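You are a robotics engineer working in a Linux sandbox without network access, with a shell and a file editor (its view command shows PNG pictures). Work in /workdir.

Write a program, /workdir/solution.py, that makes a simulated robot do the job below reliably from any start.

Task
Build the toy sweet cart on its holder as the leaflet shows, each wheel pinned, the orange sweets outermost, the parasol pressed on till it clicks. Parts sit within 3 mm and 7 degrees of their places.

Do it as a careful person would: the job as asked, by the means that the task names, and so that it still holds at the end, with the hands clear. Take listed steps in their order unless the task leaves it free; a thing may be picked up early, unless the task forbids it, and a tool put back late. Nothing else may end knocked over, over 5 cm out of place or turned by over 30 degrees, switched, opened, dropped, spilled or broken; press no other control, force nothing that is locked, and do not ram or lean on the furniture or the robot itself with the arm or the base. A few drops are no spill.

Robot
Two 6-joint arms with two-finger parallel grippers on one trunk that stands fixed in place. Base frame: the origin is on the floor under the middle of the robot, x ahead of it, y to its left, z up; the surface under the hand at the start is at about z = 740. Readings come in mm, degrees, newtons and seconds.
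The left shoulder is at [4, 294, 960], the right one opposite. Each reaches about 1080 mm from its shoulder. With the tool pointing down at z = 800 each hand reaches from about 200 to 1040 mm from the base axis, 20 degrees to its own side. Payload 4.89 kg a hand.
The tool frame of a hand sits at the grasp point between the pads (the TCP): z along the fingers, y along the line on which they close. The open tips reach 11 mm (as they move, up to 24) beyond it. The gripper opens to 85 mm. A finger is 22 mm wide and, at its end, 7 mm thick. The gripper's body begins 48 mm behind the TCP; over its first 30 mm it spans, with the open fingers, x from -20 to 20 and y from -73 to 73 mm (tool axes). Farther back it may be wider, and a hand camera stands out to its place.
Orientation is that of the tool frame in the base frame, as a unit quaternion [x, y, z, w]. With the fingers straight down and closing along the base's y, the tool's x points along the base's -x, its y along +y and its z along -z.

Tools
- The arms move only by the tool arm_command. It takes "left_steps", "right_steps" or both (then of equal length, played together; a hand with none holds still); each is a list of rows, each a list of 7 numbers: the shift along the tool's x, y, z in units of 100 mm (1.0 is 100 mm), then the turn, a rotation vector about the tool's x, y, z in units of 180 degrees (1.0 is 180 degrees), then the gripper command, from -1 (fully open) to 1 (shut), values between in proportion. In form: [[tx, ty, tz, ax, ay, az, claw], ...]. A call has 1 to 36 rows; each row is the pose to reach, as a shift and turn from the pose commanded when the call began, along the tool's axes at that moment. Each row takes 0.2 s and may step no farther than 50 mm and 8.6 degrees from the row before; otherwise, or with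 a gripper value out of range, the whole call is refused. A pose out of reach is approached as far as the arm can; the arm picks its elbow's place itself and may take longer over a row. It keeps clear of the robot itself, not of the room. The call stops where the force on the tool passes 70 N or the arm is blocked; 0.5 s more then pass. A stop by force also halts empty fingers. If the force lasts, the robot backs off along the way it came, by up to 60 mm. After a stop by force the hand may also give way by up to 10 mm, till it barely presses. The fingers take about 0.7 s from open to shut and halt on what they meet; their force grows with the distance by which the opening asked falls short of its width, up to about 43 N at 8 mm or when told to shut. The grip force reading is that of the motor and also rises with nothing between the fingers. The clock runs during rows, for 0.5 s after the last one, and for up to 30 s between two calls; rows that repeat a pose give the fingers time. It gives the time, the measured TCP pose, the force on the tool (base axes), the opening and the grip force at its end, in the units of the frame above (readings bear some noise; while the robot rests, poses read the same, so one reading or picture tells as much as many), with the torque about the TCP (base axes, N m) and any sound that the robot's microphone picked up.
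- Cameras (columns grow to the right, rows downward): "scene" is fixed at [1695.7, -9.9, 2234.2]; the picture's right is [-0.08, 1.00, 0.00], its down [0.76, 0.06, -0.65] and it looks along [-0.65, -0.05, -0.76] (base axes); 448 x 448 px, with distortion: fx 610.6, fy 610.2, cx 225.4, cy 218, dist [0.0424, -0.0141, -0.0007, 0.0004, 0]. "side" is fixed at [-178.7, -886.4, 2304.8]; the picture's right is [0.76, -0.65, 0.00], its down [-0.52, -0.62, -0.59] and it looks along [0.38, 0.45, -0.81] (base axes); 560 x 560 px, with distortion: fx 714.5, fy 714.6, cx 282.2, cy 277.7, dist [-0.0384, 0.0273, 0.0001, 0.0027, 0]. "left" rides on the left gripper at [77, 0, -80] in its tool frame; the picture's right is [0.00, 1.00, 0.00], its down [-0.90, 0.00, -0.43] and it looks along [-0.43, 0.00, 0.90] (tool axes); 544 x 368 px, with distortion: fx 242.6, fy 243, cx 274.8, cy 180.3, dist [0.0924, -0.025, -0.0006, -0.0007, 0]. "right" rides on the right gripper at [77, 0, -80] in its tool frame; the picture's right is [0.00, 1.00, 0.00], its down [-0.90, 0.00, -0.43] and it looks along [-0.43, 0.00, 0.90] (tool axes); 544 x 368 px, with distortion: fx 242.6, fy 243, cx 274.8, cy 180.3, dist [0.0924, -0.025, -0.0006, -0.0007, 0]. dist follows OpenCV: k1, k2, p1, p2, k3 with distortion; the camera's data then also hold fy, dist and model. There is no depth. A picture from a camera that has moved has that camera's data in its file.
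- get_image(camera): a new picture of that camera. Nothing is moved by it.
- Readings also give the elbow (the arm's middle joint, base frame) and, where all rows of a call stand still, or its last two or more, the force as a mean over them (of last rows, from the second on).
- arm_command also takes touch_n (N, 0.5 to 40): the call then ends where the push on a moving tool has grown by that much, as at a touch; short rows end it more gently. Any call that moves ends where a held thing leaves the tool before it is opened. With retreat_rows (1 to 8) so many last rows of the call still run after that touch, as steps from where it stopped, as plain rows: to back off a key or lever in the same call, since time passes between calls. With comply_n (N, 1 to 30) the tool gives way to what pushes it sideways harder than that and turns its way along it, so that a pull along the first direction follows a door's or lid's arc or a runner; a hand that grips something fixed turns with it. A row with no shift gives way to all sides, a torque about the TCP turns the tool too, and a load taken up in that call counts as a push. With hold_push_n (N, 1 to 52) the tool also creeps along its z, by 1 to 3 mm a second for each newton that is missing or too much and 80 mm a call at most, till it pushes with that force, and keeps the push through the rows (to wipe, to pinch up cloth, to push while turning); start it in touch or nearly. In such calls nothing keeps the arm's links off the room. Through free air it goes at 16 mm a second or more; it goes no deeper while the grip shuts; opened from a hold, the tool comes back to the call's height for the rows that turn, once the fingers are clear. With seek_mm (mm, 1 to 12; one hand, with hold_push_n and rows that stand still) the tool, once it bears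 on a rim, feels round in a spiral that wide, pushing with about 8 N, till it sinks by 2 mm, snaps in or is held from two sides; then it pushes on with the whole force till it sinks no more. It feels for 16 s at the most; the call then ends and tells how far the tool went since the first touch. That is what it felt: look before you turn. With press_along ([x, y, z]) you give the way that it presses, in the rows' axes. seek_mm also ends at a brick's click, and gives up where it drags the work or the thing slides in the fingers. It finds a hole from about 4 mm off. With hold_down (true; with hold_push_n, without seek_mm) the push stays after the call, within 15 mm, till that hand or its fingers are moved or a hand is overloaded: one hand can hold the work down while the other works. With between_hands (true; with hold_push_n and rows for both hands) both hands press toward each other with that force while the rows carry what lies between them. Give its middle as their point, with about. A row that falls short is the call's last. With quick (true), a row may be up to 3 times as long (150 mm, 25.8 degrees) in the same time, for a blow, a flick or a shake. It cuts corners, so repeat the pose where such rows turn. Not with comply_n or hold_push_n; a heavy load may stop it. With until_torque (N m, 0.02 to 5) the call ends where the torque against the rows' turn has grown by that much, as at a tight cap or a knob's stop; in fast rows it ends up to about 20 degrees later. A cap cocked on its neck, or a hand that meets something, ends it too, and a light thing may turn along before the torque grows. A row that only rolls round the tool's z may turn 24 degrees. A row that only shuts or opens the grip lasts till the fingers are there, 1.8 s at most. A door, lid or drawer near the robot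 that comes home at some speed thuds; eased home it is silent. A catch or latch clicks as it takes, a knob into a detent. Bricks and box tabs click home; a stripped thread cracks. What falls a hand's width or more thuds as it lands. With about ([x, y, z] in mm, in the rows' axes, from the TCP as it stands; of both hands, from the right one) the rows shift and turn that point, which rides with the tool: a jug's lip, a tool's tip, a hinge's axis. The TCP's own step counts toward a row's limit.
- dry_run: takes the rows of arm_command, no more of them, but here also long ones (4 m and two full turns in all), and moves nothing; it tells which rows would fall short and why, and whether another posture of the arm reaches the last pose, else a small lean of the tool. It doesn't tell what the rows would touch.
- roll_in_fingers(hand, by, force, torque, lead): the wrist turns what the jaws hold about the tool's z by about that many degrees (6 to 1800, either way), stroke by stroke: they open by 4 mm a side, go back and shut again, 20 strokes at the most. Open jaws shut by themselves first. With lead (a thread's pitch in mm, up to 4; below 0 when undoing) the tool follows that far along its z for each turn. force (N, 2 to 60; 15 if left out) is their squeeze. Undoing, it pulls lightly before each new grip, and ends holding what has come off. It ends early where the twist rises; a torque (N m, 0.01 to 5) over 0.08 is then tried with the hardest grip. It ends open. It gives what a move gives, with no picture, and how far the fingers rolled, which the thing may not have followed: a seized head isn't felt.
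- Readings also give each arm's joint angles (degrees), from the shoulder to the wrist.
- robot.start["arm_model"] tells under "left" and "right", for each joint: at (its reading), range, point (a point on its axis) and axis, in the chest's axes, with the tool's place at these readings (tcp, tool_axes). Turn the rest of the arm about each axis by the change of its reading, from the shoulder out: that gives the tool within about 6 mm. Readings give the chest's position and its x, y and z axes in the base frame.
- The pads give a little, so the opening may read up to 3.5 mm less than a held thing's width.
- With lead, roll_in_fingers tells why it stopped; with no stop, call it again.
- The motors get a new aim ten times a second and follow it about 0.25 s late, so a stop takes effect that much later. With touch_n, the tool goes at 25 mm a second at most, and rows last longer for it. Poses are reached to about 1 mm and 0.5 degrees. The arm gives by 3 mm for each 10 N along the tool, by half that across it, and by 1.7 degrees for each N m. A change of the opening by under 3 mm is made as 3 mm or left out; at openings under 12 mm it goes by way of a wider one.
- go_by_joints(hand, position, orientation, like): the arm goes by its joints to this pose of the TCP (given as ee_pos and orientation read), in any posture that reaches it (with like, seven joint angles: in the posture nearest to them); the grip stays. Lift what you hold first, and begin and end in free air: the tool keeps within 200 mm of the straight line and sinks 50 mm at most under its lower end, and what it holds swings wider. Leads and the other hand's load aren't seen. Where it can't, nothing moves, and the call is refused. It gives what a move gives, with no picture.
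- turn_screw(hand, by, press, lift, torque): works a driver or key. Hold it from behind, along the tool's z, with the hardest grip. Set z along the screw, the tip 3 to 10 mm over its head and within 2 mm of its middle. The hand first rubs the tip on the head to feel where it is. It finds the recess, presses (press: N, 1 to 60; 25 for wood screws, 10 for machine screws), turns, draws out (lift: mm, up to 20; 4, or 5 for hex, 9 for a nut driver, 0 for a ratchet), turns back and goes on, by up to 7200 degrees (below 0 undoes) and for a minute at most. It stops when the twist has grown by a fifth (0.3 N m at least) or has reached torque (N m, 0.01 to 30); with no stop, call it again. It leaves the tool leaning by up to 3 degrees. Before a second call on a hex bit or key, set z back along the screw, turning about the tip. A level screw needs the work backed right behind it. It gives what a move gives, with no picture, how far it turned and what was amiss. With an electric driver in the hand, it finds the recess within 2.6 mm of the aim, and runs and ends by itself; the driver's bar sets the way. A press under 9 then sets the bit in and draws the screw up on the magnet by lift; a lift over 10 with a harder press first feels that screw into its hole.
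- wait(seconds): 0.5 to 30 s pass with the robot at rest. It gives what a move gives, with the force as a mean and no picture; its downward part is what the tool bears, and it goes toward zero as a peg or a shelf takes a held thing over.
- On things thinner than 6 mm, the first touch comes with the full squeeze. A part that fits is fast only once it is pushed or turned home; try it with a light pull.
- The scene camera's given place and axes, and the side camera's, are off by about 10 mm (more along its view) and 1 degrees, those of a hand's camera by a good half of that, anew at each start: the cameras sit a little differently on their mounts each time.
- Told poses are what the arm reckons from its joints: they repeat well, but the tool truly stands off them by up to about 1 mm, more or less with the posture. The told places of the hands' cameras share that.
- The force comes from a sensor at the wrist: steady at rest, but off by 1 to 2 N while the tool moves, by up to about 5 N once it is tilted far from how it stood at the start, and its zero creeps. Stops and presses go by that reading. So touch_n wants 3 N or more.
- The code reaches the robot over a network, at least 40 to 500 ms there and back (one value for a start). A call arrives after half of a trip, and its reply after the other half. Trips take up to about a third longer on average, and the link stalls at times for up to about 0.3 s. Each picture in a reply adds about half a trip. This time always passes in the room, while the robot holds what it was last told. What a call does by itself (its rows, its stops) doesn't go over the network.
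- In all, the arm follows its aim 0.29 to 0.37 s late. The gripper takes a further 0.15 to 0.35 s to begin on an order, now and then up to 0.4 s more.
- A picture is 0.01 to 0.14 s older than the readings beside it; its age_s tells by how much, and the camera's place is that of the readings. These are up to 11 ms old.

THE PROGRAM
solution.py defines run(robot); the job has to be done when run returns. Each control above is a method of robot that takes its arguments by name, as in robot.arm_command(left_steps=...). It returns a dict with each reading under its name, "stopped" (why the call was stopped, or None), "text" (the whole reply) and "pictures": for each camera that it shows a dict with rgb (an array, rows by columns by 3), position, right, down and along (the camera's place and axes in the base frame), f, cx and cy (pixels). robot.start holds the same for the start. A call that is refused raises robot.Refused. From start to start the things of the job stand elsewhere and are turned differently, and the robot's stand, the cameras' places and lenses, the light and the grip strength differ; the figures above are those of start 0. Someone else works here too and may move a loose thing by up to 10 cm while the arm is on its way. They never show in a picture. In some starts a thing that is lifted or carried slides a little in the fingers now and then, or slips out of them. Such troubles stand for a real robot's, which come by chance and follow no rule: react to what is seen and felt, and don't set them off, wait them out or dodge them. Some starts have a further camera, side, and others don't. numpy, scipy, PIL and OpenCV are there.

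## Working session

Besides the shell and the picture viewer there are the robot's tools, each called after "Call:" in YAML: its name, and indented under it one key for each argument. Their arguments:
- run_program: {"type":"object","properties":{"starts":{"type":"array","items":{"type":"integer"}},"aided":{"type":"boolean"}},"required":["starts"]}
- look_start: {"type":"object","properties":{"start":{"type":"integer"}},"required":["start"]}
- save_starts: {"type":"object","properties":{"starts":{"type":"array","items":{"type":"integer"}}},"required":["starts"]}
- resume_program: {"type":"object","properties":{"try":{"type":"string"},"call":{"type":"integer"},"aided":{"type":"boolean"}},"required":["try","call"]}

Start 0 reads:
clock: 0.0
left_ee_pos: [558.4, 49.8, 1055.0]
left_orientation: [0.0, 1.0, 0.0, 0.0]
left_contact_force: [0.0, 0.0, 0.0]
left_ft_torque: [0.0, 0.0, 0.0]
left_opening: 85.0
left_finger_force: 0.1
left_joint angles: [24.2, 16.5, 0.0, 83.9, 100.4, 90.0, 24.2]
left_elbow: [167.1, 364.2, 1368.0]
right_ee_pos: [588.0, -455.7, 1115.6]
right_orientation: [0.0, 1.0, 0.0, 0.0]
right_contact_force: [0.0, 0.0, 0.0]
right_ft_torque: [0.0, 0.0, 0.0]
right_opening: 85.0
right_finger_force: 0.0
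right_joint angles: [-18.5, 2.8, 0.0, 91.1, 94.0, 90.0, -18.5]
right_elbow: [81.9, -420.1, 1383.8]
chest position: [-0.0, 0.2, 960.0]
chest axes: [[1.0, -0.0002, 0.0], [0.0002, 1.0, 0.0], [0.0, 0.0, 1.0]]
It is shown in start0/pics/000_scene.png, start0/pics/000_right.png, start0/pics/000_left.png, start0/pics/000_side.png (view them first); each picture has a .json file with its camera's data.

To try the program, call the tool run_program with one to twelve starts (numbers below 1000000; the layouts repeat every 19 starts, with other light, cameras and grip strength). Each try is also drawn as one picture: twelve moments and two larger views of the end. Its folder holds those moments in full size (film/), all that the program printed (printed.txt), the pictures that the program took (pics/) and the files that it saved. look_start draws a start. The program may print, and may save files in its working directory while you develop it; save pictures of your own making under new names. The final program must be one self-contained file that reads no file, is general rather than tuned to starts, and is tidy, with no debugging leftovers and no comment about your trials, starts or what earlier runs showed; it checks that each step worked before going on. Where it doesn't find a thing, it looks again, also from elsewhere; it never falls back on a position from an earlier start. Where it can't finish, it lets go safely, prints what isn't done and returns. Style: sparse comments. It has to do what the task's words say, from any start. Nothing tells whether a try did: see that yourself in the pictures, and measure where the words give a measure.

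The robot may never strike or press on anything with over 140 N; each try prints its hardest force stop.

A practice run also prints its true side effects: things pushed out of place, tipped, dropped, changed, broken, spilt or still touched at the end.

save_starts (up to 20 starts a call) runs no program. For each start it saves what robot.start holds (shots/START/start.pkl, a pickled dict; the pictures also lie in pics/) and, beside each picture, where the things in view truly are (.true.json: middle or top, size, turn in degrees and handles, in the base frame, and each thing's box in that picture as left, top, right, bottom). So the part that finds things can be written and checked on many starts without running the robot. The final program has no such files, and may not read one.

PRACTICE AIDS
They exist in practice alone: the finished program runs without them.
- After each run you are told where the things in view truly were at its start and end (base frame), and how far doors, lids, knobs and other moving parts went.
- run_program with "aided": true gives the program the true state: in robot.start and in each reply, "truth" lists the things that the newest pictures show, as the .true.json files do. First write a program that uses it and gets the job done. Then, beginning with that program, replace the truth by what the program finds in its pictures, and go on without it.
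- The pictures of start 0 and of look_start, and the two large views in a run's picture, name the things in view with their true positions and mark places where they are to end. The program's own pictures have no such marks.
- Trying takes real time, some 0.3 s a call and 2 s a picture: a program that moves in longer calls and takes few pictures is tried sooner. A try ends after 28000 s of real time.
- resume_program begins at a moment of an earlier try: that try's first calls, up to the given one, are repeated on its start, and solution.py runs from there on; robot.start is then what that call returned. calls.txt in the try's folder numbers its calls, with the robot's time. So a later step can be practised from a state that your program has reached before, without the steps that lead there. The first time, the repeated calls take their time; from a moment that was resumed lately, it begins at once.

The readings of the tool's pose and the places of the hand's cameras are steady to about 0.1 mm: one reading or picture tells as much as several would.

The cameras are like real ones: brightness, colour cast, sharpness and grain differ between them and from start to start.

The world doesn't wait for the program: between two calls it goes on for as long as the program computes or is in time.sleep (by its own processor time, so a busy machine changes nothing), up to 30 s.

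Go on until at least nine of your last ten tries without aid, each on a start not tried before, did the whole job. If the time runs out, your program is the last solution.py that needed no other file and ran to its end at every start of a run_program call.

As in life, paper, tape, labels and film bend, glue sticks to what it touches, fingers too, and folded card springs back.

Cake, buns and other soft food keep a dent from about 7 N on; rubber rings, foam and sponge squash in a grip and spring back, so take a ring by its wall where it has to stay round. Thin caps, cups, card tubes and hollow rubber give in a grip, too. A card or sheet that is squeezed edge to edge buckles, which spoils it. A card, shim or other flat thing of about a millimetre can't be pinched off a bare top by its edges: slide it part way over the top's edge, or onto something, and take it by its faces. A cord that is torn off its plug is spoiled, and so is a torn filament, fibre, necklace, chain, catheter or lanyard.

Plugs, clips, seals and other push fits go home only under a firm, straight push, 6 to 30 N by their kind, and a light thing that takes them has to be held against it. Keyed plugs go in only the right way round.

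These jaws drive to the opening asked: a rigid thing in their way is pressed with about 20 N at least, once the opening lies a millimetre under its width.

```bash
cd /workdir; ls -laR . | head -50; cat start0/pics/*.json | head -200
```

```text
.:
total 16
drwxr-xr-x  4 agent agent 4096 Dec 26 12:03 .
drwxr-xr-x 22 root  root  4096 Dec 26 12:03 ..
drwxr-xr-x  2 agent agent 4096 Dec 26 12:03 pics
drwxr-xr-x  3 agent agent 4096 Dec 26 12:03 start0

./pics:
total 8
drwxr-xr-x 2 agent agent 4096 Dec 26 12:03 .
drwxr-xr-x 4 agent agent 4096 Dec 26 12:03 ..

./start0:
total 12
drwxr-xr-x 3 agent agent 4096 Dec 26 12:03 .
drwxr-xr-x 4 agent agent 4096 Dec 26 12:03 ..
drwxr-xr-x 2 agent agent 4096 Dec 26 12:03 pics

./start0/pics:
total 1344
drwxr-xr-x 2 agent agent   4096 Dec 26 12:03 .
drwxr-xr-x 3 agent agent   4096 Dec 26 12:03 ..
-rw-r--r-- 1 agent agent    270 Jan  1  1970 000_left.json
-rw-r--r-- 1 agent agent 303431 Jan  1  1970 000_left.png
-rw-r--r-- 1 agent agent    272 Jan  1  1970 000_right.json
-rw-r--r-- 1 agent agent 307921 Jan  1  1970 000_right.png
-rw-r--r-- 1 agent agent    275 Jan  1  1970 000_scene.json
-rw-r--r-- 1 agent agent 295486 Jan  1  1970 000_scene.png
-rw-r--r-- 1 agent agent    276 Jan  1  1970 000_side.json
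-rw-r--r-- 1 agent agent 432973 Jan  1  1970 000_side.png
{"position": [481.6, 49.3, 1135.0], "right": [0.0008, 1.0, -0.0007], "down": [0.903, -0.0005, 0.4299], "along": [0.4299, -0.001, -0.903], "f": 242.6, "cx": 274.8, "cy": 180.3, "fy": 243.0, "dist": [0.0924, -0.025, -0.0006, -0.0007, 0], "model": "radial", "age_s": 0.031}{"position": [511.4, -455.7, 1195.2], "right": [0.0016, 1.0, -0.0002], "down": [0.903, -0.0013, 0.4297], "along": [0.4297, -0.0009, -0.903], "f": 242.6, "cx": 274.8, "cy": 180.3, "fy": 243.0, "dist": [0.0924, -0.025, -0.0006, -0.0007, 0], "model": "radial", "age_s": 0.03}{"position": [1695.7, -9.9, 2234.2], "right": [-0.0762, 0.9971, 0.0], "down": [0.7583, 0.0579, -0.6493], "along": [-0.6474, -0.0495, -0.7605], "f": 610.6, "cx": 225.4, "cy": 218.0, "fy": 610.2, "dist": [0.0424, -0.0141, -0.0007, 0.0004, 0], "model": "radial", "age_s": 0.034}{"position": [-178.7, -886.4, 2304.8], "right": [0.7622, -0.6474, 0.0], "down": [-0.5245, -0.6175, -0.5861], "along": [0.3794, 0.4467, -0.8102], "f": 714.5, "cx": 282.2, "cy": 277.7, "fy": 714.6, "dist": [-0.0384, 0.0273, 0.0001, 0.0027, 0], "model": "radial", "age_s": 0.031}
```

View /workdir/start0/pics/000_scene.png

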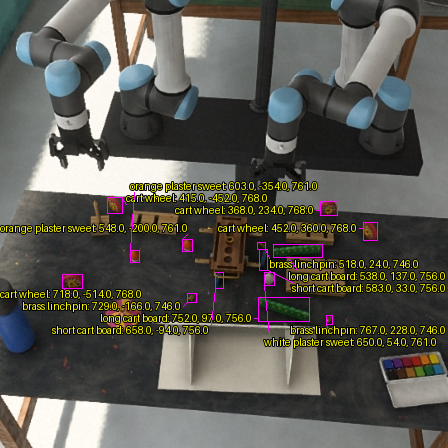

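View /workdir/start0/pics/000_right.png

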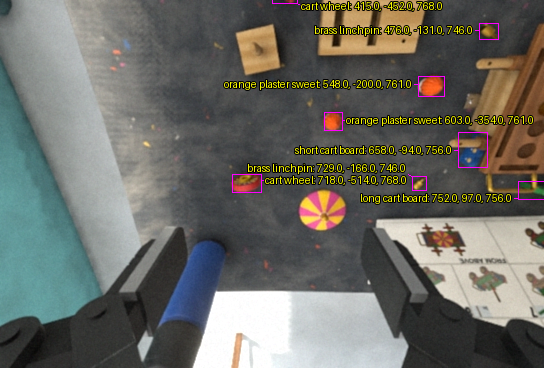

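View /workdir/start0/pics/000_left.png

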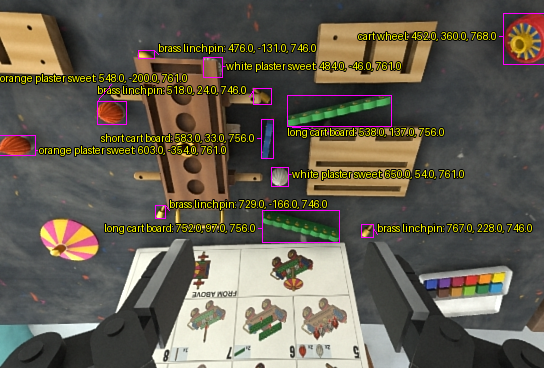

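View /workdir/start0/pics/000_side.png

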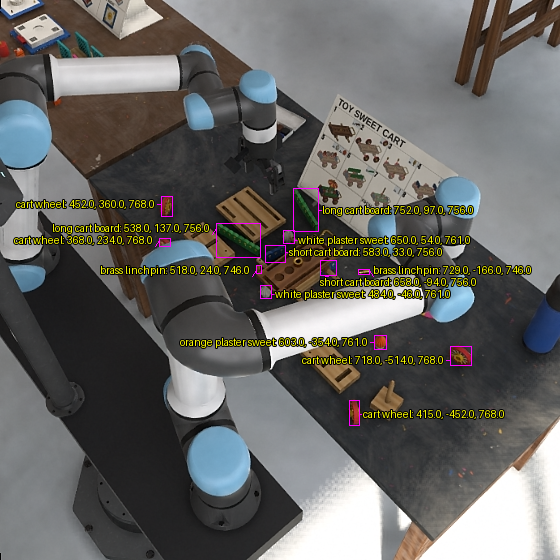

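Call:
save_starts:
  starts: [0,1,2,3,4,5,6,7,8,9,10,11,12,13,14,15,16,17,18]

```text
shots/0: start.pkl, pics/000_scene.true.json, pics/000_right.true.json, pics/000_left.true.json, pics/000_side.true.json
shots/1: start.pkl, pics/000_scene.true.json, pics/000_right.true.json, pics/000_left.true.json, pics/000_side.true.json
shots/2: start.pkl, pics/000_scene.true.json, pics/000_right.true.json, pics/000_left.true.json, pics/000_side.true.json
shots/3: start.pkl, pics/000_scene.true.json, pics/000_right.true.json, pics/000_left.true.json, pics/000_side.true.json
shots/4: start.pkl, pics/000_scene.true.json, pics/000_right.true.json, pics/000_left.true.json, pics/000_side.true.json
shots/5: start.pkl, pics/000_scene.true.json, pics/000_right.true.json, pics/000_left.true.json, pics/000_side.true.json
shots/6: start.pkl, pics/000_scene.true.json, pics/000_right.true.json, pics/000_left.true.json, pics/000_side.true.json
shots/7: start.pkl, pics/000_scene.true.json, pics/000_right.true.json, pics/000_left.true.json, pics/000_side.true.json
shots/8: start.pkl, pics/000_scene.true.json, pics/000_right.true.json, pics/000_left.true.json, pics/000_side.true.json
shots/9: start.pkl, pics/000_scene.true.json, pics/000_right.true.json, pics/000_left.true.json, pics/000_side.true.json
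shots/10: start.pkl, pics/000_scene.true.json, pics/000_right.true.json, pics/000_left.true.json, pics/000_side.true.json
shots/11: start.pkl, pics/000_scene.true.json, pics/000_right.true.json, pics/000_left.true.json, pics/000_side.true.json
shots/12: start.pkl, pics/000_scene.true.json, pics/000_right.true.json, pics/000_left.true.json, pics/000_side.true.json
shots/13: start.pkl, pics/000_scene.true.json, pics/000_right.true.json, pics/000_left.true.json, pics/000_side.true.json
shots/14: start.pkl, pics/000_scene.true.json, pics/000_right.true.json, pics/000_left.true.json, pics/000_side.true.json
shots/15: start.pkl, pics/000_scene.true.json, pics/000_right.true.json, pics/000_left.true.json, pics/000_side.true.json
shots/16: start.pkl, pics/000_scene.true.json, pics/000_right.true.json, pics/000_left.true.json, pics/000_side.true.json
shots/17: start.pkl, pics/000_scene.true.json, pics/000_right.true.json, pics/000_left.true.json, pics/000_side.true.json
shots/18: start.pkl, pics/000_scene.true.json, pics/000_right.true.json, pics/000_left.true.json, pics/000_side.true.json
```

```bash
cd /workdir; nproc; free -g; python3 -c "import numpy, scipy, cv2, PIL; print(numpy.__version__, scipy.__version__, cv2.__version__, PIL.__version__)"; pip list 2>/dev/null | head -60; python3 --version
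```

```text
2
               total        used        free      shared  buff/cache   available
Mem:               3           0           3           0           0           3
Swap:              0           0           0
2.3.5 1.16.1 4.12.0 12.3.0
Python 3.13.15
```

```bash
cd /workdir; ls shots/0 shots/0/pics; python3 - <<'E'
import json,pickle
seen={}
for c in ['scene','right','left','side']:
    d=json.load(open(f'shots/0/pics/000_{c}.true.json'))
    print(c,type(d))
    if c=='scene': print(json.dumps(d)[:6000])
s=pickle.load(open('shots/0/start.pkl','rb'))
for k,v in s.items():
    if k=='pictures':
        for c,p in v.items(): print(c,{kk:(vv if kk!='rgb' else vv.shape) for kk,vv in p.items()})
    else: print(k,repr(v)[:3000])
E
```

```text
shots/0:
pics
start.pkl

shots/0/pics:
000_left.json
000_left.png
000_left.true.json
000_right.json
000_right.png
000_right.true.json
000_scene.json
000_scene.png
000_scene.true.json
000_side.json
000_side.png
000_side.true.json
scene <class 'dict'>
{"time_s": 0.0, "things": [{"name": "cart wheel", "centre": [452.0, 360.0, 768.0], "size": [22.0, 56.0, 56.0], "yaw": 121.0, "tilt": 0, "foot_top_z": [740.0, 796.0], "box": [363, 222, 377, 240]}, {"name": "brass linchpin", "centre": [767.0, 228.0, 746.0], "size": [12.0, 12.0, 32.0], "yaw": 65.0, "tilt": 90, "foot_top_z": [740.0, 752.0], "box": [326, 315, 332, 324]}, {"name": "cart wheel", "centre": [368.0, 234.0, 768.0], "size": [22.0, 56.0, 56.0], "yaw": 7.0, "tilt": 0, "foot_top_z": [740.0, 796.0], "box": [320, 201, 337, 215]}, {"name": "brass linchpin", "centre": [518.0, 24.0, 746.0], "size": [12.0, 12.0, 32.0], "yaw": 143.0, "tilt": 90, "foot_top_z": [740.0, 752.0], "box": [257, 242, 265, 249]}, {"name": "cart wheel", "centre": [718.0, -514.0, 768.0], "size": [22.0, 56.0, 56.0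], "yaw": 9.0, "tilt": 0, "foot_top_z": [740.0, 796.0], "box": [62, 274, 82, 288]}, {"name": "brass linchpin", "centre": [476.0, -131.0, 746.0], "size": [12.0, 12.0, 32.0], "yaw": -30.0, "tilt": 90, "foot_top_z": [740.0, 752.0]}, {"name": "cart wheel", "centre": [415.0, -452.0, 768.0], "size": [22.0, 56.0, 56.0], "yaw": 146.0, "tilt": 0, "foot_top_z": [740.0, 796.0], "box": [107, 197, 122, 213]}, {"name": "brass linchpin", "centre": [729.0, -166.0, 746.0], "size": [12.0, 12.0, 32.0], "yaw": 59.0, "tilt": 90, "foot_top_z": [740.0, 752.0], "box": [187, 293, 196, 302]}, {"name": "long cart board", "centre": [752.0, 97.0, 756.0], "size": [148.0, 9.0, 32.0], "yaw": -106.0, "tilt": 0, "foot_top_z": [740.0, 771.0], "box": [258, 297, 309, 321]}, {"name": "long cart board", "centre": [538.0, 137.0, 756.0], "size": [148.0, 9.0, 32.0], "yaw": -77.0, "tilt": 0, "foot_top_z": [740.0, 771.0], "box": [273, 244, 322, 257]}, {"name": "short cart board", "centre": [583.0, 33.0, 756.0], "size": [56.0, 9.0, 32.0], "yaw": 171.0, "tilt": 0, "foot_top_z": [740.0, 771.0], "box": [259, 249, 267, 270]}, {"name": "short cart board", "centre": [658.0, -94.0, 756.0], "size": [56.0, 9.0, 32.0], "yaw": 170.0, "tilt": 0, "foot_top_z": [740.0, 771.0], "box": [215, 272, 223, 288]}, {"name": "orange plaster sweet", "centre": [548.0, -200.0, 761.0], "size": [30.0, 30.0, 43.0], "yaw": -9.0, "tilt": 0, "foot_top_z": [740.0, 783.0], "box": [182, 239, 192, 251]}, {"name": "white plaster sweet", "centre": [484.0, -46.0, 761.0], "size": [30.0, 30.0, 43.0], "yaw": -168.0, "tilt": 0, "foot_top_z": [740.0, 783.0]}, {"name": "white plaster sweet", "centre": [650.0, 54.0, 761.0], "size": [30.0, 30.0, 43.0], "yaw": 141.0, "tilt": 0, "foot_top_z": [740.0, 783.0], "box": [264, 272, 274, 285]}, {"name": "orange plaster sweet",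 "centre": [603.0, -354.0, 761.0], "size": [30.0, 30.0, 43.0], "yaw": 5.0, "tilt": 0, "foot_top_z": [740.0, 783.0], "box": [130, 250, 139, 262]}]}
right <class 'dict'>
left <class 'dict'>
side <class 'dict'>
stopped None
text 'clock: 0.0\nleft_ee_pos: [558.4, 49.8, 1055.0]\nleft_orientation: [0.0, 1.0, 0.0, 0.0]\nleft_contact_force: [0.0, 0.0, 0.0]\nleft_ft_torque: [0.0, 0.0, 0.0]\nleft_opening: 85.0\nleft_finger_force: 0.1\nleft_joint angles: [24.2, 16.5, 0.0, 83.9, 100.4, 90.0, 24.2]\nleft_elbow: [167.1, 364.2, 1368.0]\nright_ee_pos: [588.0, -455.7, 1115.6]\nright_orientation: [0.0, 1.0, 0.0, 0.0]\nright_contact_force: [0.0, 0.0, 0.0]\nright_ft_torque: [0.0, 0.0, 0.0]\nright_opening: 85.0\nright_finger_force: 0.0\nright_joint angles: [-18.5, 2.8, 0.0, 91.1, 94.0, 90.0, -18.5]\nright_elbow: [81.9, -420.1, 1383.8]\nchest position: [-0.0, 0.2, 960.0]\nchest axes: [[1.0, -0.0002, 0.0], [0.0002, 1.0, 0.0], [0.0, 0.0, 1.0]]'
clock 0.0
left_ee_pos [558.4, 49.8, 1055.0]
left_orientation [0.0, 1.0, 0.0, 0.0]
left_contact_force [0.0, 0.0, 0.0]
left_ft_torque [0.0, 0.0, 0.0]
left_opening 85.0
left_finger_force 0.1
left_joint angles [24.2, 16.5, 0.0, 83.9, 100.4, 90.0, 24.2]
left_elbow [167.1, 364.2, 1368.0]
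right_ee_pos [588.0, -455.7, 1115.6]
right_orientation [0.0, 1.0, 0.0, 0.0]
right_contact_force [0.0, 0.0, 0.0]
right_ft_torque [0.0, 0.0, 0.0]
right_opening 85.0
right_finger_force 0.0
right_joint angles [-18.5, 2.8, 0.0, 91.1, 94.0, 90.0, -18.5]
right_elbow [81.9, -420.1, 1383.8]
chest position [-0.0, 0.2, 960.0]
chest axes [[1.0, -0.0002, 0.0], [0.0002, 1.0, 0.0], [0.0, 0.0, 1.0]]
scene {'position': array([1695.7,   -9.9, 2234.2]), 'right': array([-0.0762,  0.9971,  0.    ]), 'down': array([ 0.7583,  0.0579, -0.6493]), 'along': array([-0.6474, -0.0495, -0.7605]), 'f': 610.6, 'cx': 225.4, 'cy': 218.0, 'fy': 610.2, 'dist': array([ 0.0424, -0.0141, -0.0007,  0.0004,  0.    ]), 'model': 'radial', 'age_s': 0.034, 'rgb': (448, 448, 3)}
right {'position': array([ 511.4, -455.7, 1195.2]), 'right': array([ 1.6e-03,  1.0e+00, -2.0e-04]), 'down': array([ 0.903 , -0.0013,  0.4297]), 'along': array([ 4.297e-01, -9.000e-04, -9.030e-01]), 'f': 242.6, 'cx': 274.8, 'cy': 180.3, 'fy': 243.0, 'dist': array([ 0.0924, -0.025 , -0.0006, -0.0007,  0.    ]), 'model': 'radial', 'age_s': 0.03, 'rgb': (368, 544, 3)}
left {'position': array([ 481.6,   49.3, 1135. ]), 'right': array([ 8.e-04,  1.e+00, -7.e-04]), 'down': array([ 9.030e-01, -5.000e-04,  4.299e-01]), 'along': array([ 0.4299, -0.001 , -0.903 ]), 'f': 242.6, 'cx': 274.8, 'cy': 180.3, 'fy': 243.0, 'dist': array([ 0.0924, -0.025 , -0.0006, -0.0007,  0.    ]), 'model': 'radial', 'age_s': 0.031, 'rgb': (368, 544, 3)}
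side {'position': array([-178.7, -886.4, 2304.8]), 'right': array([ 0.7622, -0.6474,  0.    ]), 'down': array([-0.5245, -0.6175, -0.5861]), 'along': array([ 0.3794,  0.4467, -0.8102]), 'f': 714.5, 'cx': 282.2, 'cy': 277.7, 'fy': 714.6, 'dist': array([-0.0384,  0.0273,  0.0001,  0.0027,  0.    ]), 'model': 'radial', 'age_s': 0.031, 'rgb': (560, 560, 3)}
arm_model {'left': {'at': [24.15, 16.48, 0.0, 83.89, 100.37, 89.99, 24.15], 'range': [[-170.0, 170.0], [-95.0, 112.0], [0.0, 0.0], [2.0, 164.0], [-66.0, 273.0], [-170.0, 170.0], [-175.0, 175.0]], 'point': [[60.0, 420.0, 0.0], [3.5, 294.1, 0.0], [3.5, 294.1, 0.0], [167.2, 364.3, 407.5], [519.0, 206.5, 337.0], [467.0, 90.6, 337.0], [558.3, 49.7, 237.0]], 'axis': [[0.0, 0.0, -1.0], [0.4091, 0.9125, 0.0], [0.0, 0.0, 0.0], [0.4091, 0.9125, 0.0], [-0.4091, -0.9125, 0.0], [0.9125, -0.4091, 0.0001], [-0.0001, 0.0002, 1.0]], 'slides': [False, False, False, False, False, False, False], 'tcp': [558.3, 49.7, 95.0], 'tool_axes': [[-1.0, 0.0, -0.0001], [0.0, 1.0, -0.0002], [0.0001, -0.0002, -1.0]]}, 'right': {'at': [-18.54, 2.81, 0.0, 91.14, 93.96, 89.98, -18.51], 'range': [[-170.0, 170.0], [-95.0, 112.0], [0.0, 0.0], [2.0, 164.0], [-66.0, 273.0], [-170.0, 170.0], [-175.0, 175.0]], 'point': [[60.0, -420.0, 0.0], [103.9, -289.2, 0.0], [103.9, -289.2, 0.0], [82.0, -420.0, 424.5], [452.8, -544.3, 397.4], [493.2, -423.9, 397.4], [588.0, -455.7, 297.4]], 'axis': [[0.0, 0.0, 1.0], [0.3179, 0.9481, 0.0], [0.0, 0.0, 0.0], [0.3179, 0.9481, 0.0], [-0.3179, -0.9481, 0.0], [-0.9481, 0.3179, -0.0001], [0.0002, 0.0004, -1.0]], 'slides': [False, False, False, False, False, False, False], 'tcp': [588.0, -455.6, 155.4], 'tool_axes': [[-1.0, 0.0005, -0.0002], [0.0005, 1.0, 0.0004], [0.0002, 0.0004, -1.0]]}}
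```

```bash
cd /workdir; python3 - <<'E'
import json,pickle
import numpy as np
for s in range(19):
    st=pickle.load(open(f'shots/{s}/start.pkl','rb'))
    print('==',s, list(st['pictures']), st['left_ee_pos'], st['right_ee_pos'], st['chest position'], st['chest axes'][0])
    seen={}
    for c in st['pictures']:
        d=json.load(open(f'shots/{s}/pics/000_{c}.true.json'))
        if set(d)!={'time_s','things'}: print(set(d))
        for t in d['things']:
            t=dict(t); t.pop('box',None)
            seen[(t['name'],tuple(t.get('centre',[])))]=t
    if s<3:
        for k,t in sorted(seen.items()): print('  ',t)
    else:
        print(len(seen), set(k[0] for k in seen))
E
```

```text
== 0 ['scene', 'right', 'left', 'side'] [558.4, 49.8, 1055.0] [588.0, -455.7, 1115.6] [-0.0, 0.2, 960.0] [1.0, -0.0002, 0.0]
   {'name': 'brass linchpin', 'centre': [476.0, -131.0, 746.0], 'size': [12.0, 12.0, 32.0], 'yaw': -30.0, 'tilt': 90, 'foot_top_z': [740.0, 752.0]}
   {'name': 'brass linchpin', 'centre': [518.0, 24.0, 746.0], 'size': [12.0, 12.0, 32.0], 'yaw': 143.0, 'tilt': 90, 'foot_top_z': [740.0, 752.0]}
   {'name': 'brass linchpin', 'centre': [729.0, -166.0, 746.0], 'size': [12.0, 12.0, 32.0], 'yaw': 59.0, 'tilt': 90, 'foot_top_z': [740.0, 752.0]}
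   {'name': 'brass linchpin', 'centre': [767.0, 228.0, 746.0], 'size': [12.0, 12.0, 32.0], 'yaw': 65.0, 'tilt': 90, 'foot_top_z': [740.0, 752.0]}
   {'name': 'cart wheel', 'centre': [368.0, 234.0, 768.0], 'size': [22.0, 56.0, 56.0], 'yaw': 7.0, 'tilt': 0, 'foot_top_z': [740.0, 796.0]}
   {'name': 'cart wheel', 'centre': [415.0, -452.0, 768.0], 'size': [22.0, 56.0, 56.0], 'yaw': 146.0, 'tilt': 0, 'foot_top_z': [740.0, 796.0]}
   {'name': 'cart wheel', 'centre': [452.0, 360.0, 768.0], 'size': [22.0, 56.0, 56.0], 'yaw': 121.0, 'tilt': 0, 'foot_top_z': [740.0, 796.0]}
   {'name': 'cart wheel', 'centre': [718.0, -514.0, 768.0], 'size': [22.0, 56.0, 56.0], 'yaw': 9.0, 'tilt': 0, 'foot_top_z': [740.0, 796.0]}
   {'name': 'long cart board', 'centre': [538.0, 137.0, 756.0], 'size': [148.0, 9.0, 32.0], 'yaw': -77.0, 'tilt': 0, 'foot_top_z': [740.0, 771.0]}
   {'name': 'long cart board', 'centre': [752.0, 97.0, 756.0], 'size': [148.0, 9.0, 32.0], 'yaw': -106.0, 'tilt': 0, 'foot_top_z': [740.0, 771.0]}
   {'name': 'orange plaster sweet', 'centre': [548.0, -200.0, 761.0], 'size': [30.0, 30.0, 43.0], 'yaw': -9.0, 'tilt': 0, 'foot_top_z': [740.0, 783.0]}
   {'name': 'orange plaster sweet', 'centre': [603.0, -354.0, 761.0], 'size': [30.0, 30.0, 43.0], 'yaw': 5.0, 'tilt': 0, 'foot_top_z': [740.0, 783.0]}
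   {'name': 'short cart board', 'centre': [583.0, 33.0, 756.0], 'size': [56.0, 9.0, 32.0], 'yaw': 171.0, 'tilt': 0, 'foot_top_z': [740.0, 771.0]}
   {'name': 'short cart board', 'centre': [658.0, -94.0, 756.0], 'size': [56.0, 9.0, 32.0], 'yaw': 170.0, 'tilt': 0, 'foot_top_z': [740.0, 771.0]}
   {'name': 'white plaster sweet', 'centre': [484.0, -46.0, 761.0], 'size': [30.0, 30.0, 43.0], 'yaw': -168.0, 'tilt': 0, 'foot_top_z': [740.0, 783.0]}
   {'name': 'white plaster sweet', 'centre': [650.0, 54.0, 761.0], 'size': [30.0, 30.0, 43.0], 'yaw': 141.0, 'tilt': 0, 'foot_top_z': [740.0, 783.0]}
== 1 ['scene', 'right', 'left', 'side'] [490.9, 383.8, 1089.6] [602.0, -190.4, 1050.9] [-0.0, -0.1, 960.0] [1.0, -0.0002, 0.0]
   {'name': 'brass linchpin', 'centre': [441.0, 49.0, 746.0], 'size': [12.0, 12.0, 32.0], 'yaw': 34.0, 'tilt': 90, 'foot_top_z': [740.0, 752.0]}
   {'name': 'brass linchpin', 'centre': [492.0, 56.0, 746.0], 'size': [12.0, 12.0, 32.0], 'yaw': 153.0, 'tilt': 90, 'foot_top_z': [740.0, 752.0]}
   {'name': 'brass linchpin', 'centre': [553.0, -26.0, 746.0], 'size': [12.0, 12.0, 32.0], 'yaw': -178.0, 'tilt': 90, 'foot_top_z': [740.0, 752.0]}
   {'name': 'brass linchpin', 'centre': [680.0, 30.0, 746.0], 'size': [12.0, 12.0, 32.0], 'yaw': -162.0, 'tilt': 90, 'foot_top_z': [740.0, 752.0]}
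   {'name': 'cart wheel', 'centre': [382.0, -67.0, 768.0], 'size': [22.0, 56.0, 56.0], 'yaw': -170.0, 'tilt': 0, 'foot_top_z': [740.0, 796.0]}
   {'name': 'cart wheel', 'centre': [394.0, 298.0, 768.0], 'size': [22.0, 56.0, 56.0], 'yaw': -166.0, 'tilt': 0, 'foot_top_z': [740.0, 796.0]}
   {'name': 'cart wheel', 'centre': [608.0, 503.0, 768.0], 'size': [22.0, 56.0, 56.0], 'yaw': 98.0, 'tilt': 0, 'foot_top_z': [740.0, 796.0]}
   {'name': 'cart wheel', 'centre': [735.0, -254.0, 768.0], 'size': [22.0, 56.0, 56.0], 'yaw': -164.0, 'tilt': 0, 'foot_top_z': [740.0, 796.0]}
   {'name': 'long cart board', 'centre': [418.0, 145.0, 756.0], 'size': [148.0, 9.0, 32.0], 'yaw': 123.0, 'tilt': 0, 'foot_top_z': [740.0, 771.0]}
   {'name': 'long cart board', 'centre': [743.0, 286.0, 756.0], 'size': [148.0, 9.0, 32.0], 'yaw': -88.0, 'tilt': 0, 'foot_top_z': [740.0, 771.0]}
   {'name': 'orange plaster sweet', 'centre': [622.0, 180.0, 761.0], 'size': [30.0, 30.0, 43.0], 'yaw': -16.0, 'tilt': 0, 'foot_top_z': [740.0, 783.0]}
   {'name': 'orange plaster sweet', 'centre': [718.0, -79.0, 761.0], 'size': [30.0, 30.0, 43.0], 'yaw': -15.0, 'tilt': 0, 'foot_top_z': [740.0, 783.0]}
   {'name': 'short cart board', 'centre': [550.0, 233.0, 756.0], 'size': [56.0, 9.0, 32.0], 'yaw': 34.0, 'tilt': 0, 'foot_top_z': [740.0, 771.0]}
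   {'name': 'short cart board', 'centre': [772.0, 407.0, 756.0], 'size': [56.0, 9.0, 32.0], 'yaw': 119.0, 'tilt': 0, 'foot_top_z': [740.0, 771.0]}
   {'name': 'white plaster sweet', 'centre': [499.0, -57.0, 761.0], 'size': [30.0, 30.0, 43.0], 'yaw': -174.0, 'tilt': 0, 'foot_top_z': [740.0, 783.0]}
   {'name': 'white plaster sweet', 'centre': [586.0, -88.0, 761.0], 'size': [30.0, 30.0, 43.0], 'yaw': -102.0, 'tilt': 0, 'foot_top_z': [740.0, 783.0]}
== 2 ['scene', 'right', 'left', 'side'] [664.4, 384.0, 1056.3] [530.0, -181.1, 1132.8] [0.0, -0.1, 959.8] [1.0, 0.0, 0.0]
   {'name': 'brass linchpin', 'centre': [431.0, 281.0, 746.0], 'size': [12.0, 12.0, 32.0], 'yaw': 136.0, 'tilt': 90, 'foot_top_z': [740.0, 752.0]}
   {'name': 'brass linchpin', 'centre': [519.0, -45.0, 746.0], 'size': [12.0, 12.0, 32.0], 'yaw': -108.0, 'tilt': 90, 'foot_top_z': [740.0, 752.0]}
   {'name': 'brass linchpin', 'centre': [521.0, 104.0, 746.0], 'size': [12.0, 12.0, 32.0], 'yaw': 2.0, 'tilt': 90, 'foot_top_z': [740.0, 752.0]}
   {'name': 'brass linchpin', 'centre': [789.0, -160.0, 746.0], 'size': [12.0, 12.0, 32.0], 'yaw': 23.0, 'tilt': 90, 'foot_top_z': [740.0, 752.0]}
   {'name': 'cart wheel', 'centre': [436.0, 368.0, 768.0], 'size': [22.0, 56.0, 56.0], 'yaw': -13.0, 'tilt': 0, 'foot_top_z': [740.0, 796.0]}
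   {'name': 'cart wheel', 'centre': [452.0, -34.0, 768.0], 'size': [22.0, 56.0, 56.0], 'yaw': 52.0, 'tilt': 0, 'foot_top_z': [740.0, 796.0]}
   {'name': 'cart wheel', 'centre': [461.0, 112.0, 768.0], 'size': [22.0, 56.0, 56.0], 'yaw': -154.0, 'tilt': 0, 'foot_top_z': [740.0, 796.0]}
   {'name': 'cart wheel', 'centre': [605.0, -256.0, 768.0], 'size': [22.0, 56.0, 56.0], 'yaw': -45.0, 'tilt': 0, 'foot_top_z': [740.0, 796.0]}
   {'name': 'long cart board', 'centre': [513.0, 517.0, 756.0], 'size': [148.0, 9.0, 32.0], 'yaw': 125.0, 'tilt': 0, 'foot_top_z': [740.0, 771.0]}
   {'name': 'long cart board', 'centre': [719.0, 319.0, 765.0], 'size': [148.0, 9.0, 32.0], 'yaw': -89.0, 'tilt': 0, 'foot_top_z': [749.0, 780.0]}
   {'name': 'orange plaster sweet', 'centre': [441.0, -148.0, 761.0], 'size': [30.0, 30.0, 43.0], 'yaw': -36.0, 'tilt': 0, 'foot_top_z': [740.0, 783.0]}
   {'name': 'orange plaster sweet', 'centre': [812.0, -3.0, 761.0], 'size': [30.0, 30.0, 43.0], 'yaw': -61.0, 'tilt': 0, 'foot_top_z': [740.0, 783.0]}
   {'name': 'short cart board', 'centre': [823.0, 306.0, 756.0], 'size': [56.0, 9.0, 32.0], 'yaw': 6.0, 'tilt': 0, 'foot_top_z': [740.0, 771.0]}
   {'name': 'short cart board', 'centre': [836.0, 246.0, 756.0], 'size': [56.0, 9.0, 32.0], 'yaw': 109.0, 'tilt': 0, 'foot_top_z': [740.0, 771.0]}
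   {'name': 'white plaster sweet', 'centre': [637.0, -59.0, 761.0], 'size': [30.0, 30.0, 43.0], 'yaw': -59.0, 'tilt': 0, 'foot_top_z': [740.0, 783.0]}
   {'name': 'white plaster sweet', 'centre': [743.0, 132.0, 761.0], 'size': [30.0, 30.0, 43.0], 'yaw': -118.0, 'tilt': 0, 'foot_top_z': [740.0, 783.0]}
== 3 ['scene', 'right', 'left', 'side'] [496.4, 260.3, 1144.6] [596.1, -267.0, 1091.9] [0.1, 0.1, 960.1] [1.0, -0.0002, 0.0]
16 {'white plaster sweet', 'cart wheel', 'orange plaster sweet', 'short cart board', 'long cart board', 'brass linchpin'}
== 4 ['scene', 'right', 'left', 'side'] [605.7, 139.4, 1049.0] [551.6, -432.3, 1132.3] [0.2, 0.0, 960.3] [1.0, 0.0, 0.0]
16 {'white plaster sweet', 'cart wheel', 'orange plaster sweet', 'short cart board', 'long cart board', 'brass linchpin'}
== 5 ['scene', 'right', 'left', 'side'] [547.5, 122.8, 1048.6] [530.6, -469.0, 1133.9] [0.0, 0.2, 960.1] [1.0, 0.0, 0.0]
16 {'white plaster sweet', 'cart wheel', 'orange plaster sweet', 'short cart board', 'long cart board', 'brass linchpin'}
== 6 ['scene', 'right', 'left', 'side'] [551.7, 97.8, 1123.2] [544.1, -456.9, 1065.9] [-0.2, 0.2, 959.9] [1.0, -0.0002, 0.0]
16 {'white plaster sweet', 'cart wheel', 'orange plaster sweet', 'short cart board', 'long cart board', 'brass linchpin'}
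== 7 ['scene', 'right', 'left', 'side'] [549.5, 110.9, 1076.6] [569.5, -310.8, 1055.1] [-0.1, 0.0, 960.0] [1.0, -0.0002, 0.0]
16 {'white plaster sweet', 'cart wheel', 'orange plaster sweet', 'short cart board', 'long cart board', 'brass linchpin'}
== 8 ['scene', 'right', 'left', 'side'] [676.0, 389.4, 1057.7] [525.2, -195.1, 1128.4] [-0.0, 0.1, 959.9] [1.0, -0.0002, 0.0]
16 {'white plaster sweet', 'cart wheel', 'orange plaster sweet', 'short cart board', 'long cart board', 'brass linchpin'}
== 9 ['scene', 'right', 'left', 'side'] [494.2, 378.2, 1043.5] [554.8, -79.0, 1064.1] [-0.2, -0.2, 959.8] [1.0, -0.0002, 0.0]
16 {'white plaster sweet', 'cart wheel', 'orange plaster sweet', 'short cart board', 'long cart board', 'brass linchpin'}
== 10 ['scene', 'right', 'left', 'side'] [519.8, 210.0, 1128.2] [539.6, -149.7, 1145.8] [-0.1, 0.2, 960.0] [1.0, 0.0, 0.0]
16 {'white plaster sweet', 'cart wheel', 'orange plaster sweet', 'short cart board', 'long cart board', 'brass linchpin'}
== 11 ['scene', 'right', 'left', 'side'] [560.2, 24.8, 1037.8] [501.6, -419.5, 1077.2] [0.0, -0.1, 960.0] [1.0, 0.0, 0.0]
16 {'white plaster sweet', 'cart wheel', 'orange plaster sweet', 'short cart board', 'long cart board', 'brass linchpin'}
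== 12 ['scene', 'right', 'left', 'side'] [519.9, 209.7, 1121.7] [628.9, -320.5, 1097.8] [0.1, -0.1, 959.9] [1.0, -0.0002, 0.0]
16 {'white plaster sweet', 'cart wheel', 'orange plaster sweet', 'short cart board', 'long cart board', 'brass linchpin'}
== 13 ['scene', 'right', 'left', 'side'] [559.0, 39.4, 1067.9] [568.0, -421.1, 1097.8] [-0.1, 0.1, 960.0] [1.0, 0.0, 0.0]
16 {'white plaster sweet', 'cart wheel', 'orange plaster sweet', 'short cart board', 'long cart board', 'brass linchpin'}
== 14 ['scene', 'right', 'left', 'side'] [536.9, 161.0, 1087.7] [527.6, -187.6, 1138.8] [0.0, -0.0, 959.8] [1.0, 0.0, 0.0]
16 {'white plaster sweet', 'cart wheel', 'orange plaster sweet', 'short cart board', 'long cart board', 'brass linchpin'}
== 15 ['scene', 'right', 'left', 'side'] [606.1, 263.0, 1086.6] [514.0, -223.4, 1067.5] [0.0, 0.2, 960.0] [1.0, -0.0002, 0.0]
16 {'white plaster sweet', 'cart wheel', 'orange plaster sweet', 'short cart board', 'long cart board', 'brass linchpin'}
== 16 ['scene', 'right', 'left', 'side'] [564.8, 290.6, 1037.9] [533.9, -171.0, 1081.2] [0.0, 0.1, 960.1] [1.0, 0.0, 0.0]
16 {'white plaster sweet', 'cart wheel', 'orange plaster sweet', 'short cart board', 'long cart board', 'brass linchpin'}
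== 17 ['scene', 'right', 'left', 'side'] [629.3, 294.9, 1085.5] [520.1, -208.5, 1073.5] [-0.1, -0.1, 960.0] [1.0, -0.0002, 0.0]
16 {'white plaster sweet', 'cart wheel', 'orange plaster sweet', 'short cart board', 'long cart board', 'brass linchpin'}
== 18 ['scene', 'right', 'left', 'side'] [547.7, 120.4, 1069.5] [634.9, -311.8, 1118.6] [-0.0, 0.0, 959.9] [1.0, -0.0002, 0.0]
16 {'white plaster sweet', 'cart wheel', 'orange plaster sweet', 'short cart board', 'long cart board', 'brass linchpin'}
```

```bash
cd /workdir; mkdir -p v; python3 - <<'E'
from PIL import Image
im=Image.open('shots/0/pics/000_left.png').resize((1632,1104),Image.BICUBIC); im.save('v/a.png')
im=Image.open('shots/0/pics/000_side.png').crop((130,70,500,440)).resize((1480,1480),Image.BICUBIC); im.save('v/b.png')
E
```

```text
(no output)
```

View /workdir/v/a.png

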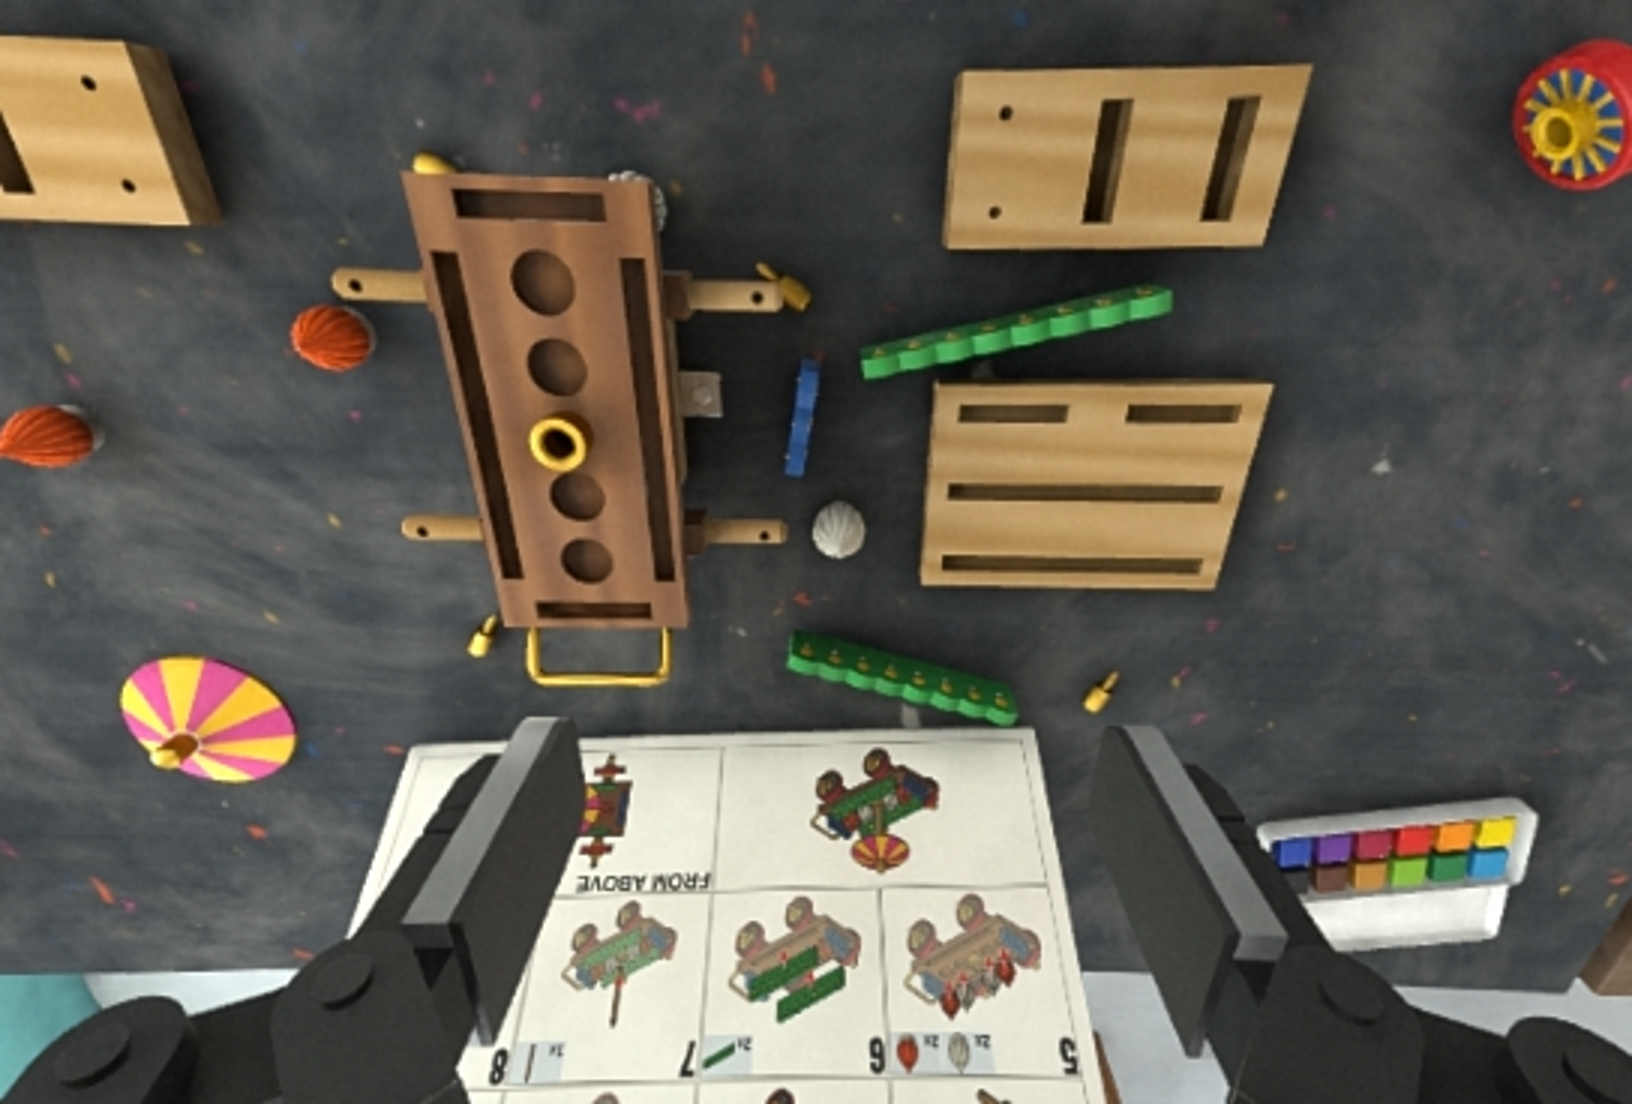

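View /workdir/v/b.png

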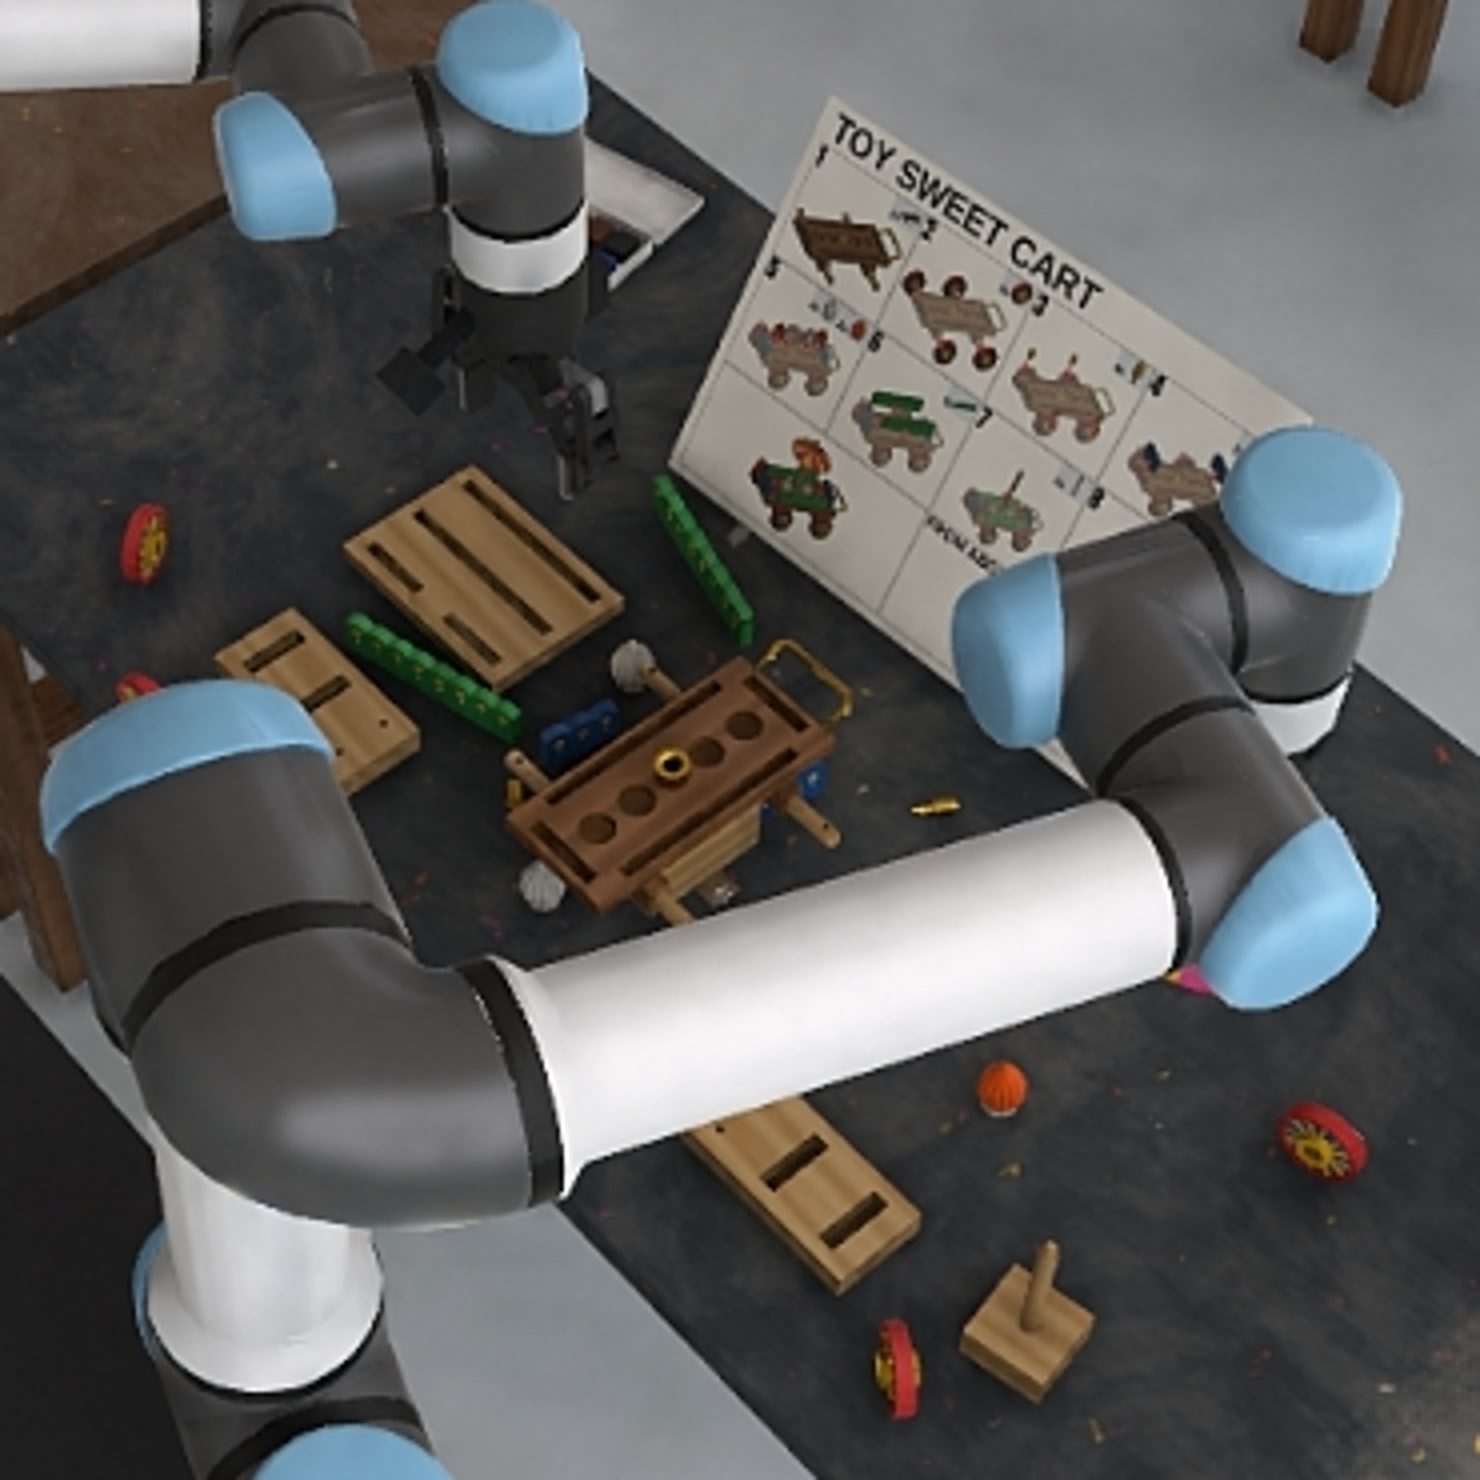

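```bash
cd /workdir; python3 - <<'E'
from PIL import Image, ImageDraw
for g,ss in enumerate([range(0,6),range(6,12),range(12,19)]):
    ss=list(ss)
    W=Image.new('RGB',(1792,520*((len(ss)+1)//2)))
    for i,s in enumerate(ss):
        im=Image.open(f'shots/{s}/pics/000_scene.png').crop((0,160,448,420)).resize((896,520),Image.BICUBIC)
        ImageDraw.Draw(im).text((5,5),str(s),fill=(255,255,0),font_size=30)
        W.paste(im,((i%2)*896,(i//2)*520))
    W.save(f'v/m{g}.png')
E
```

```text
(no output)
```

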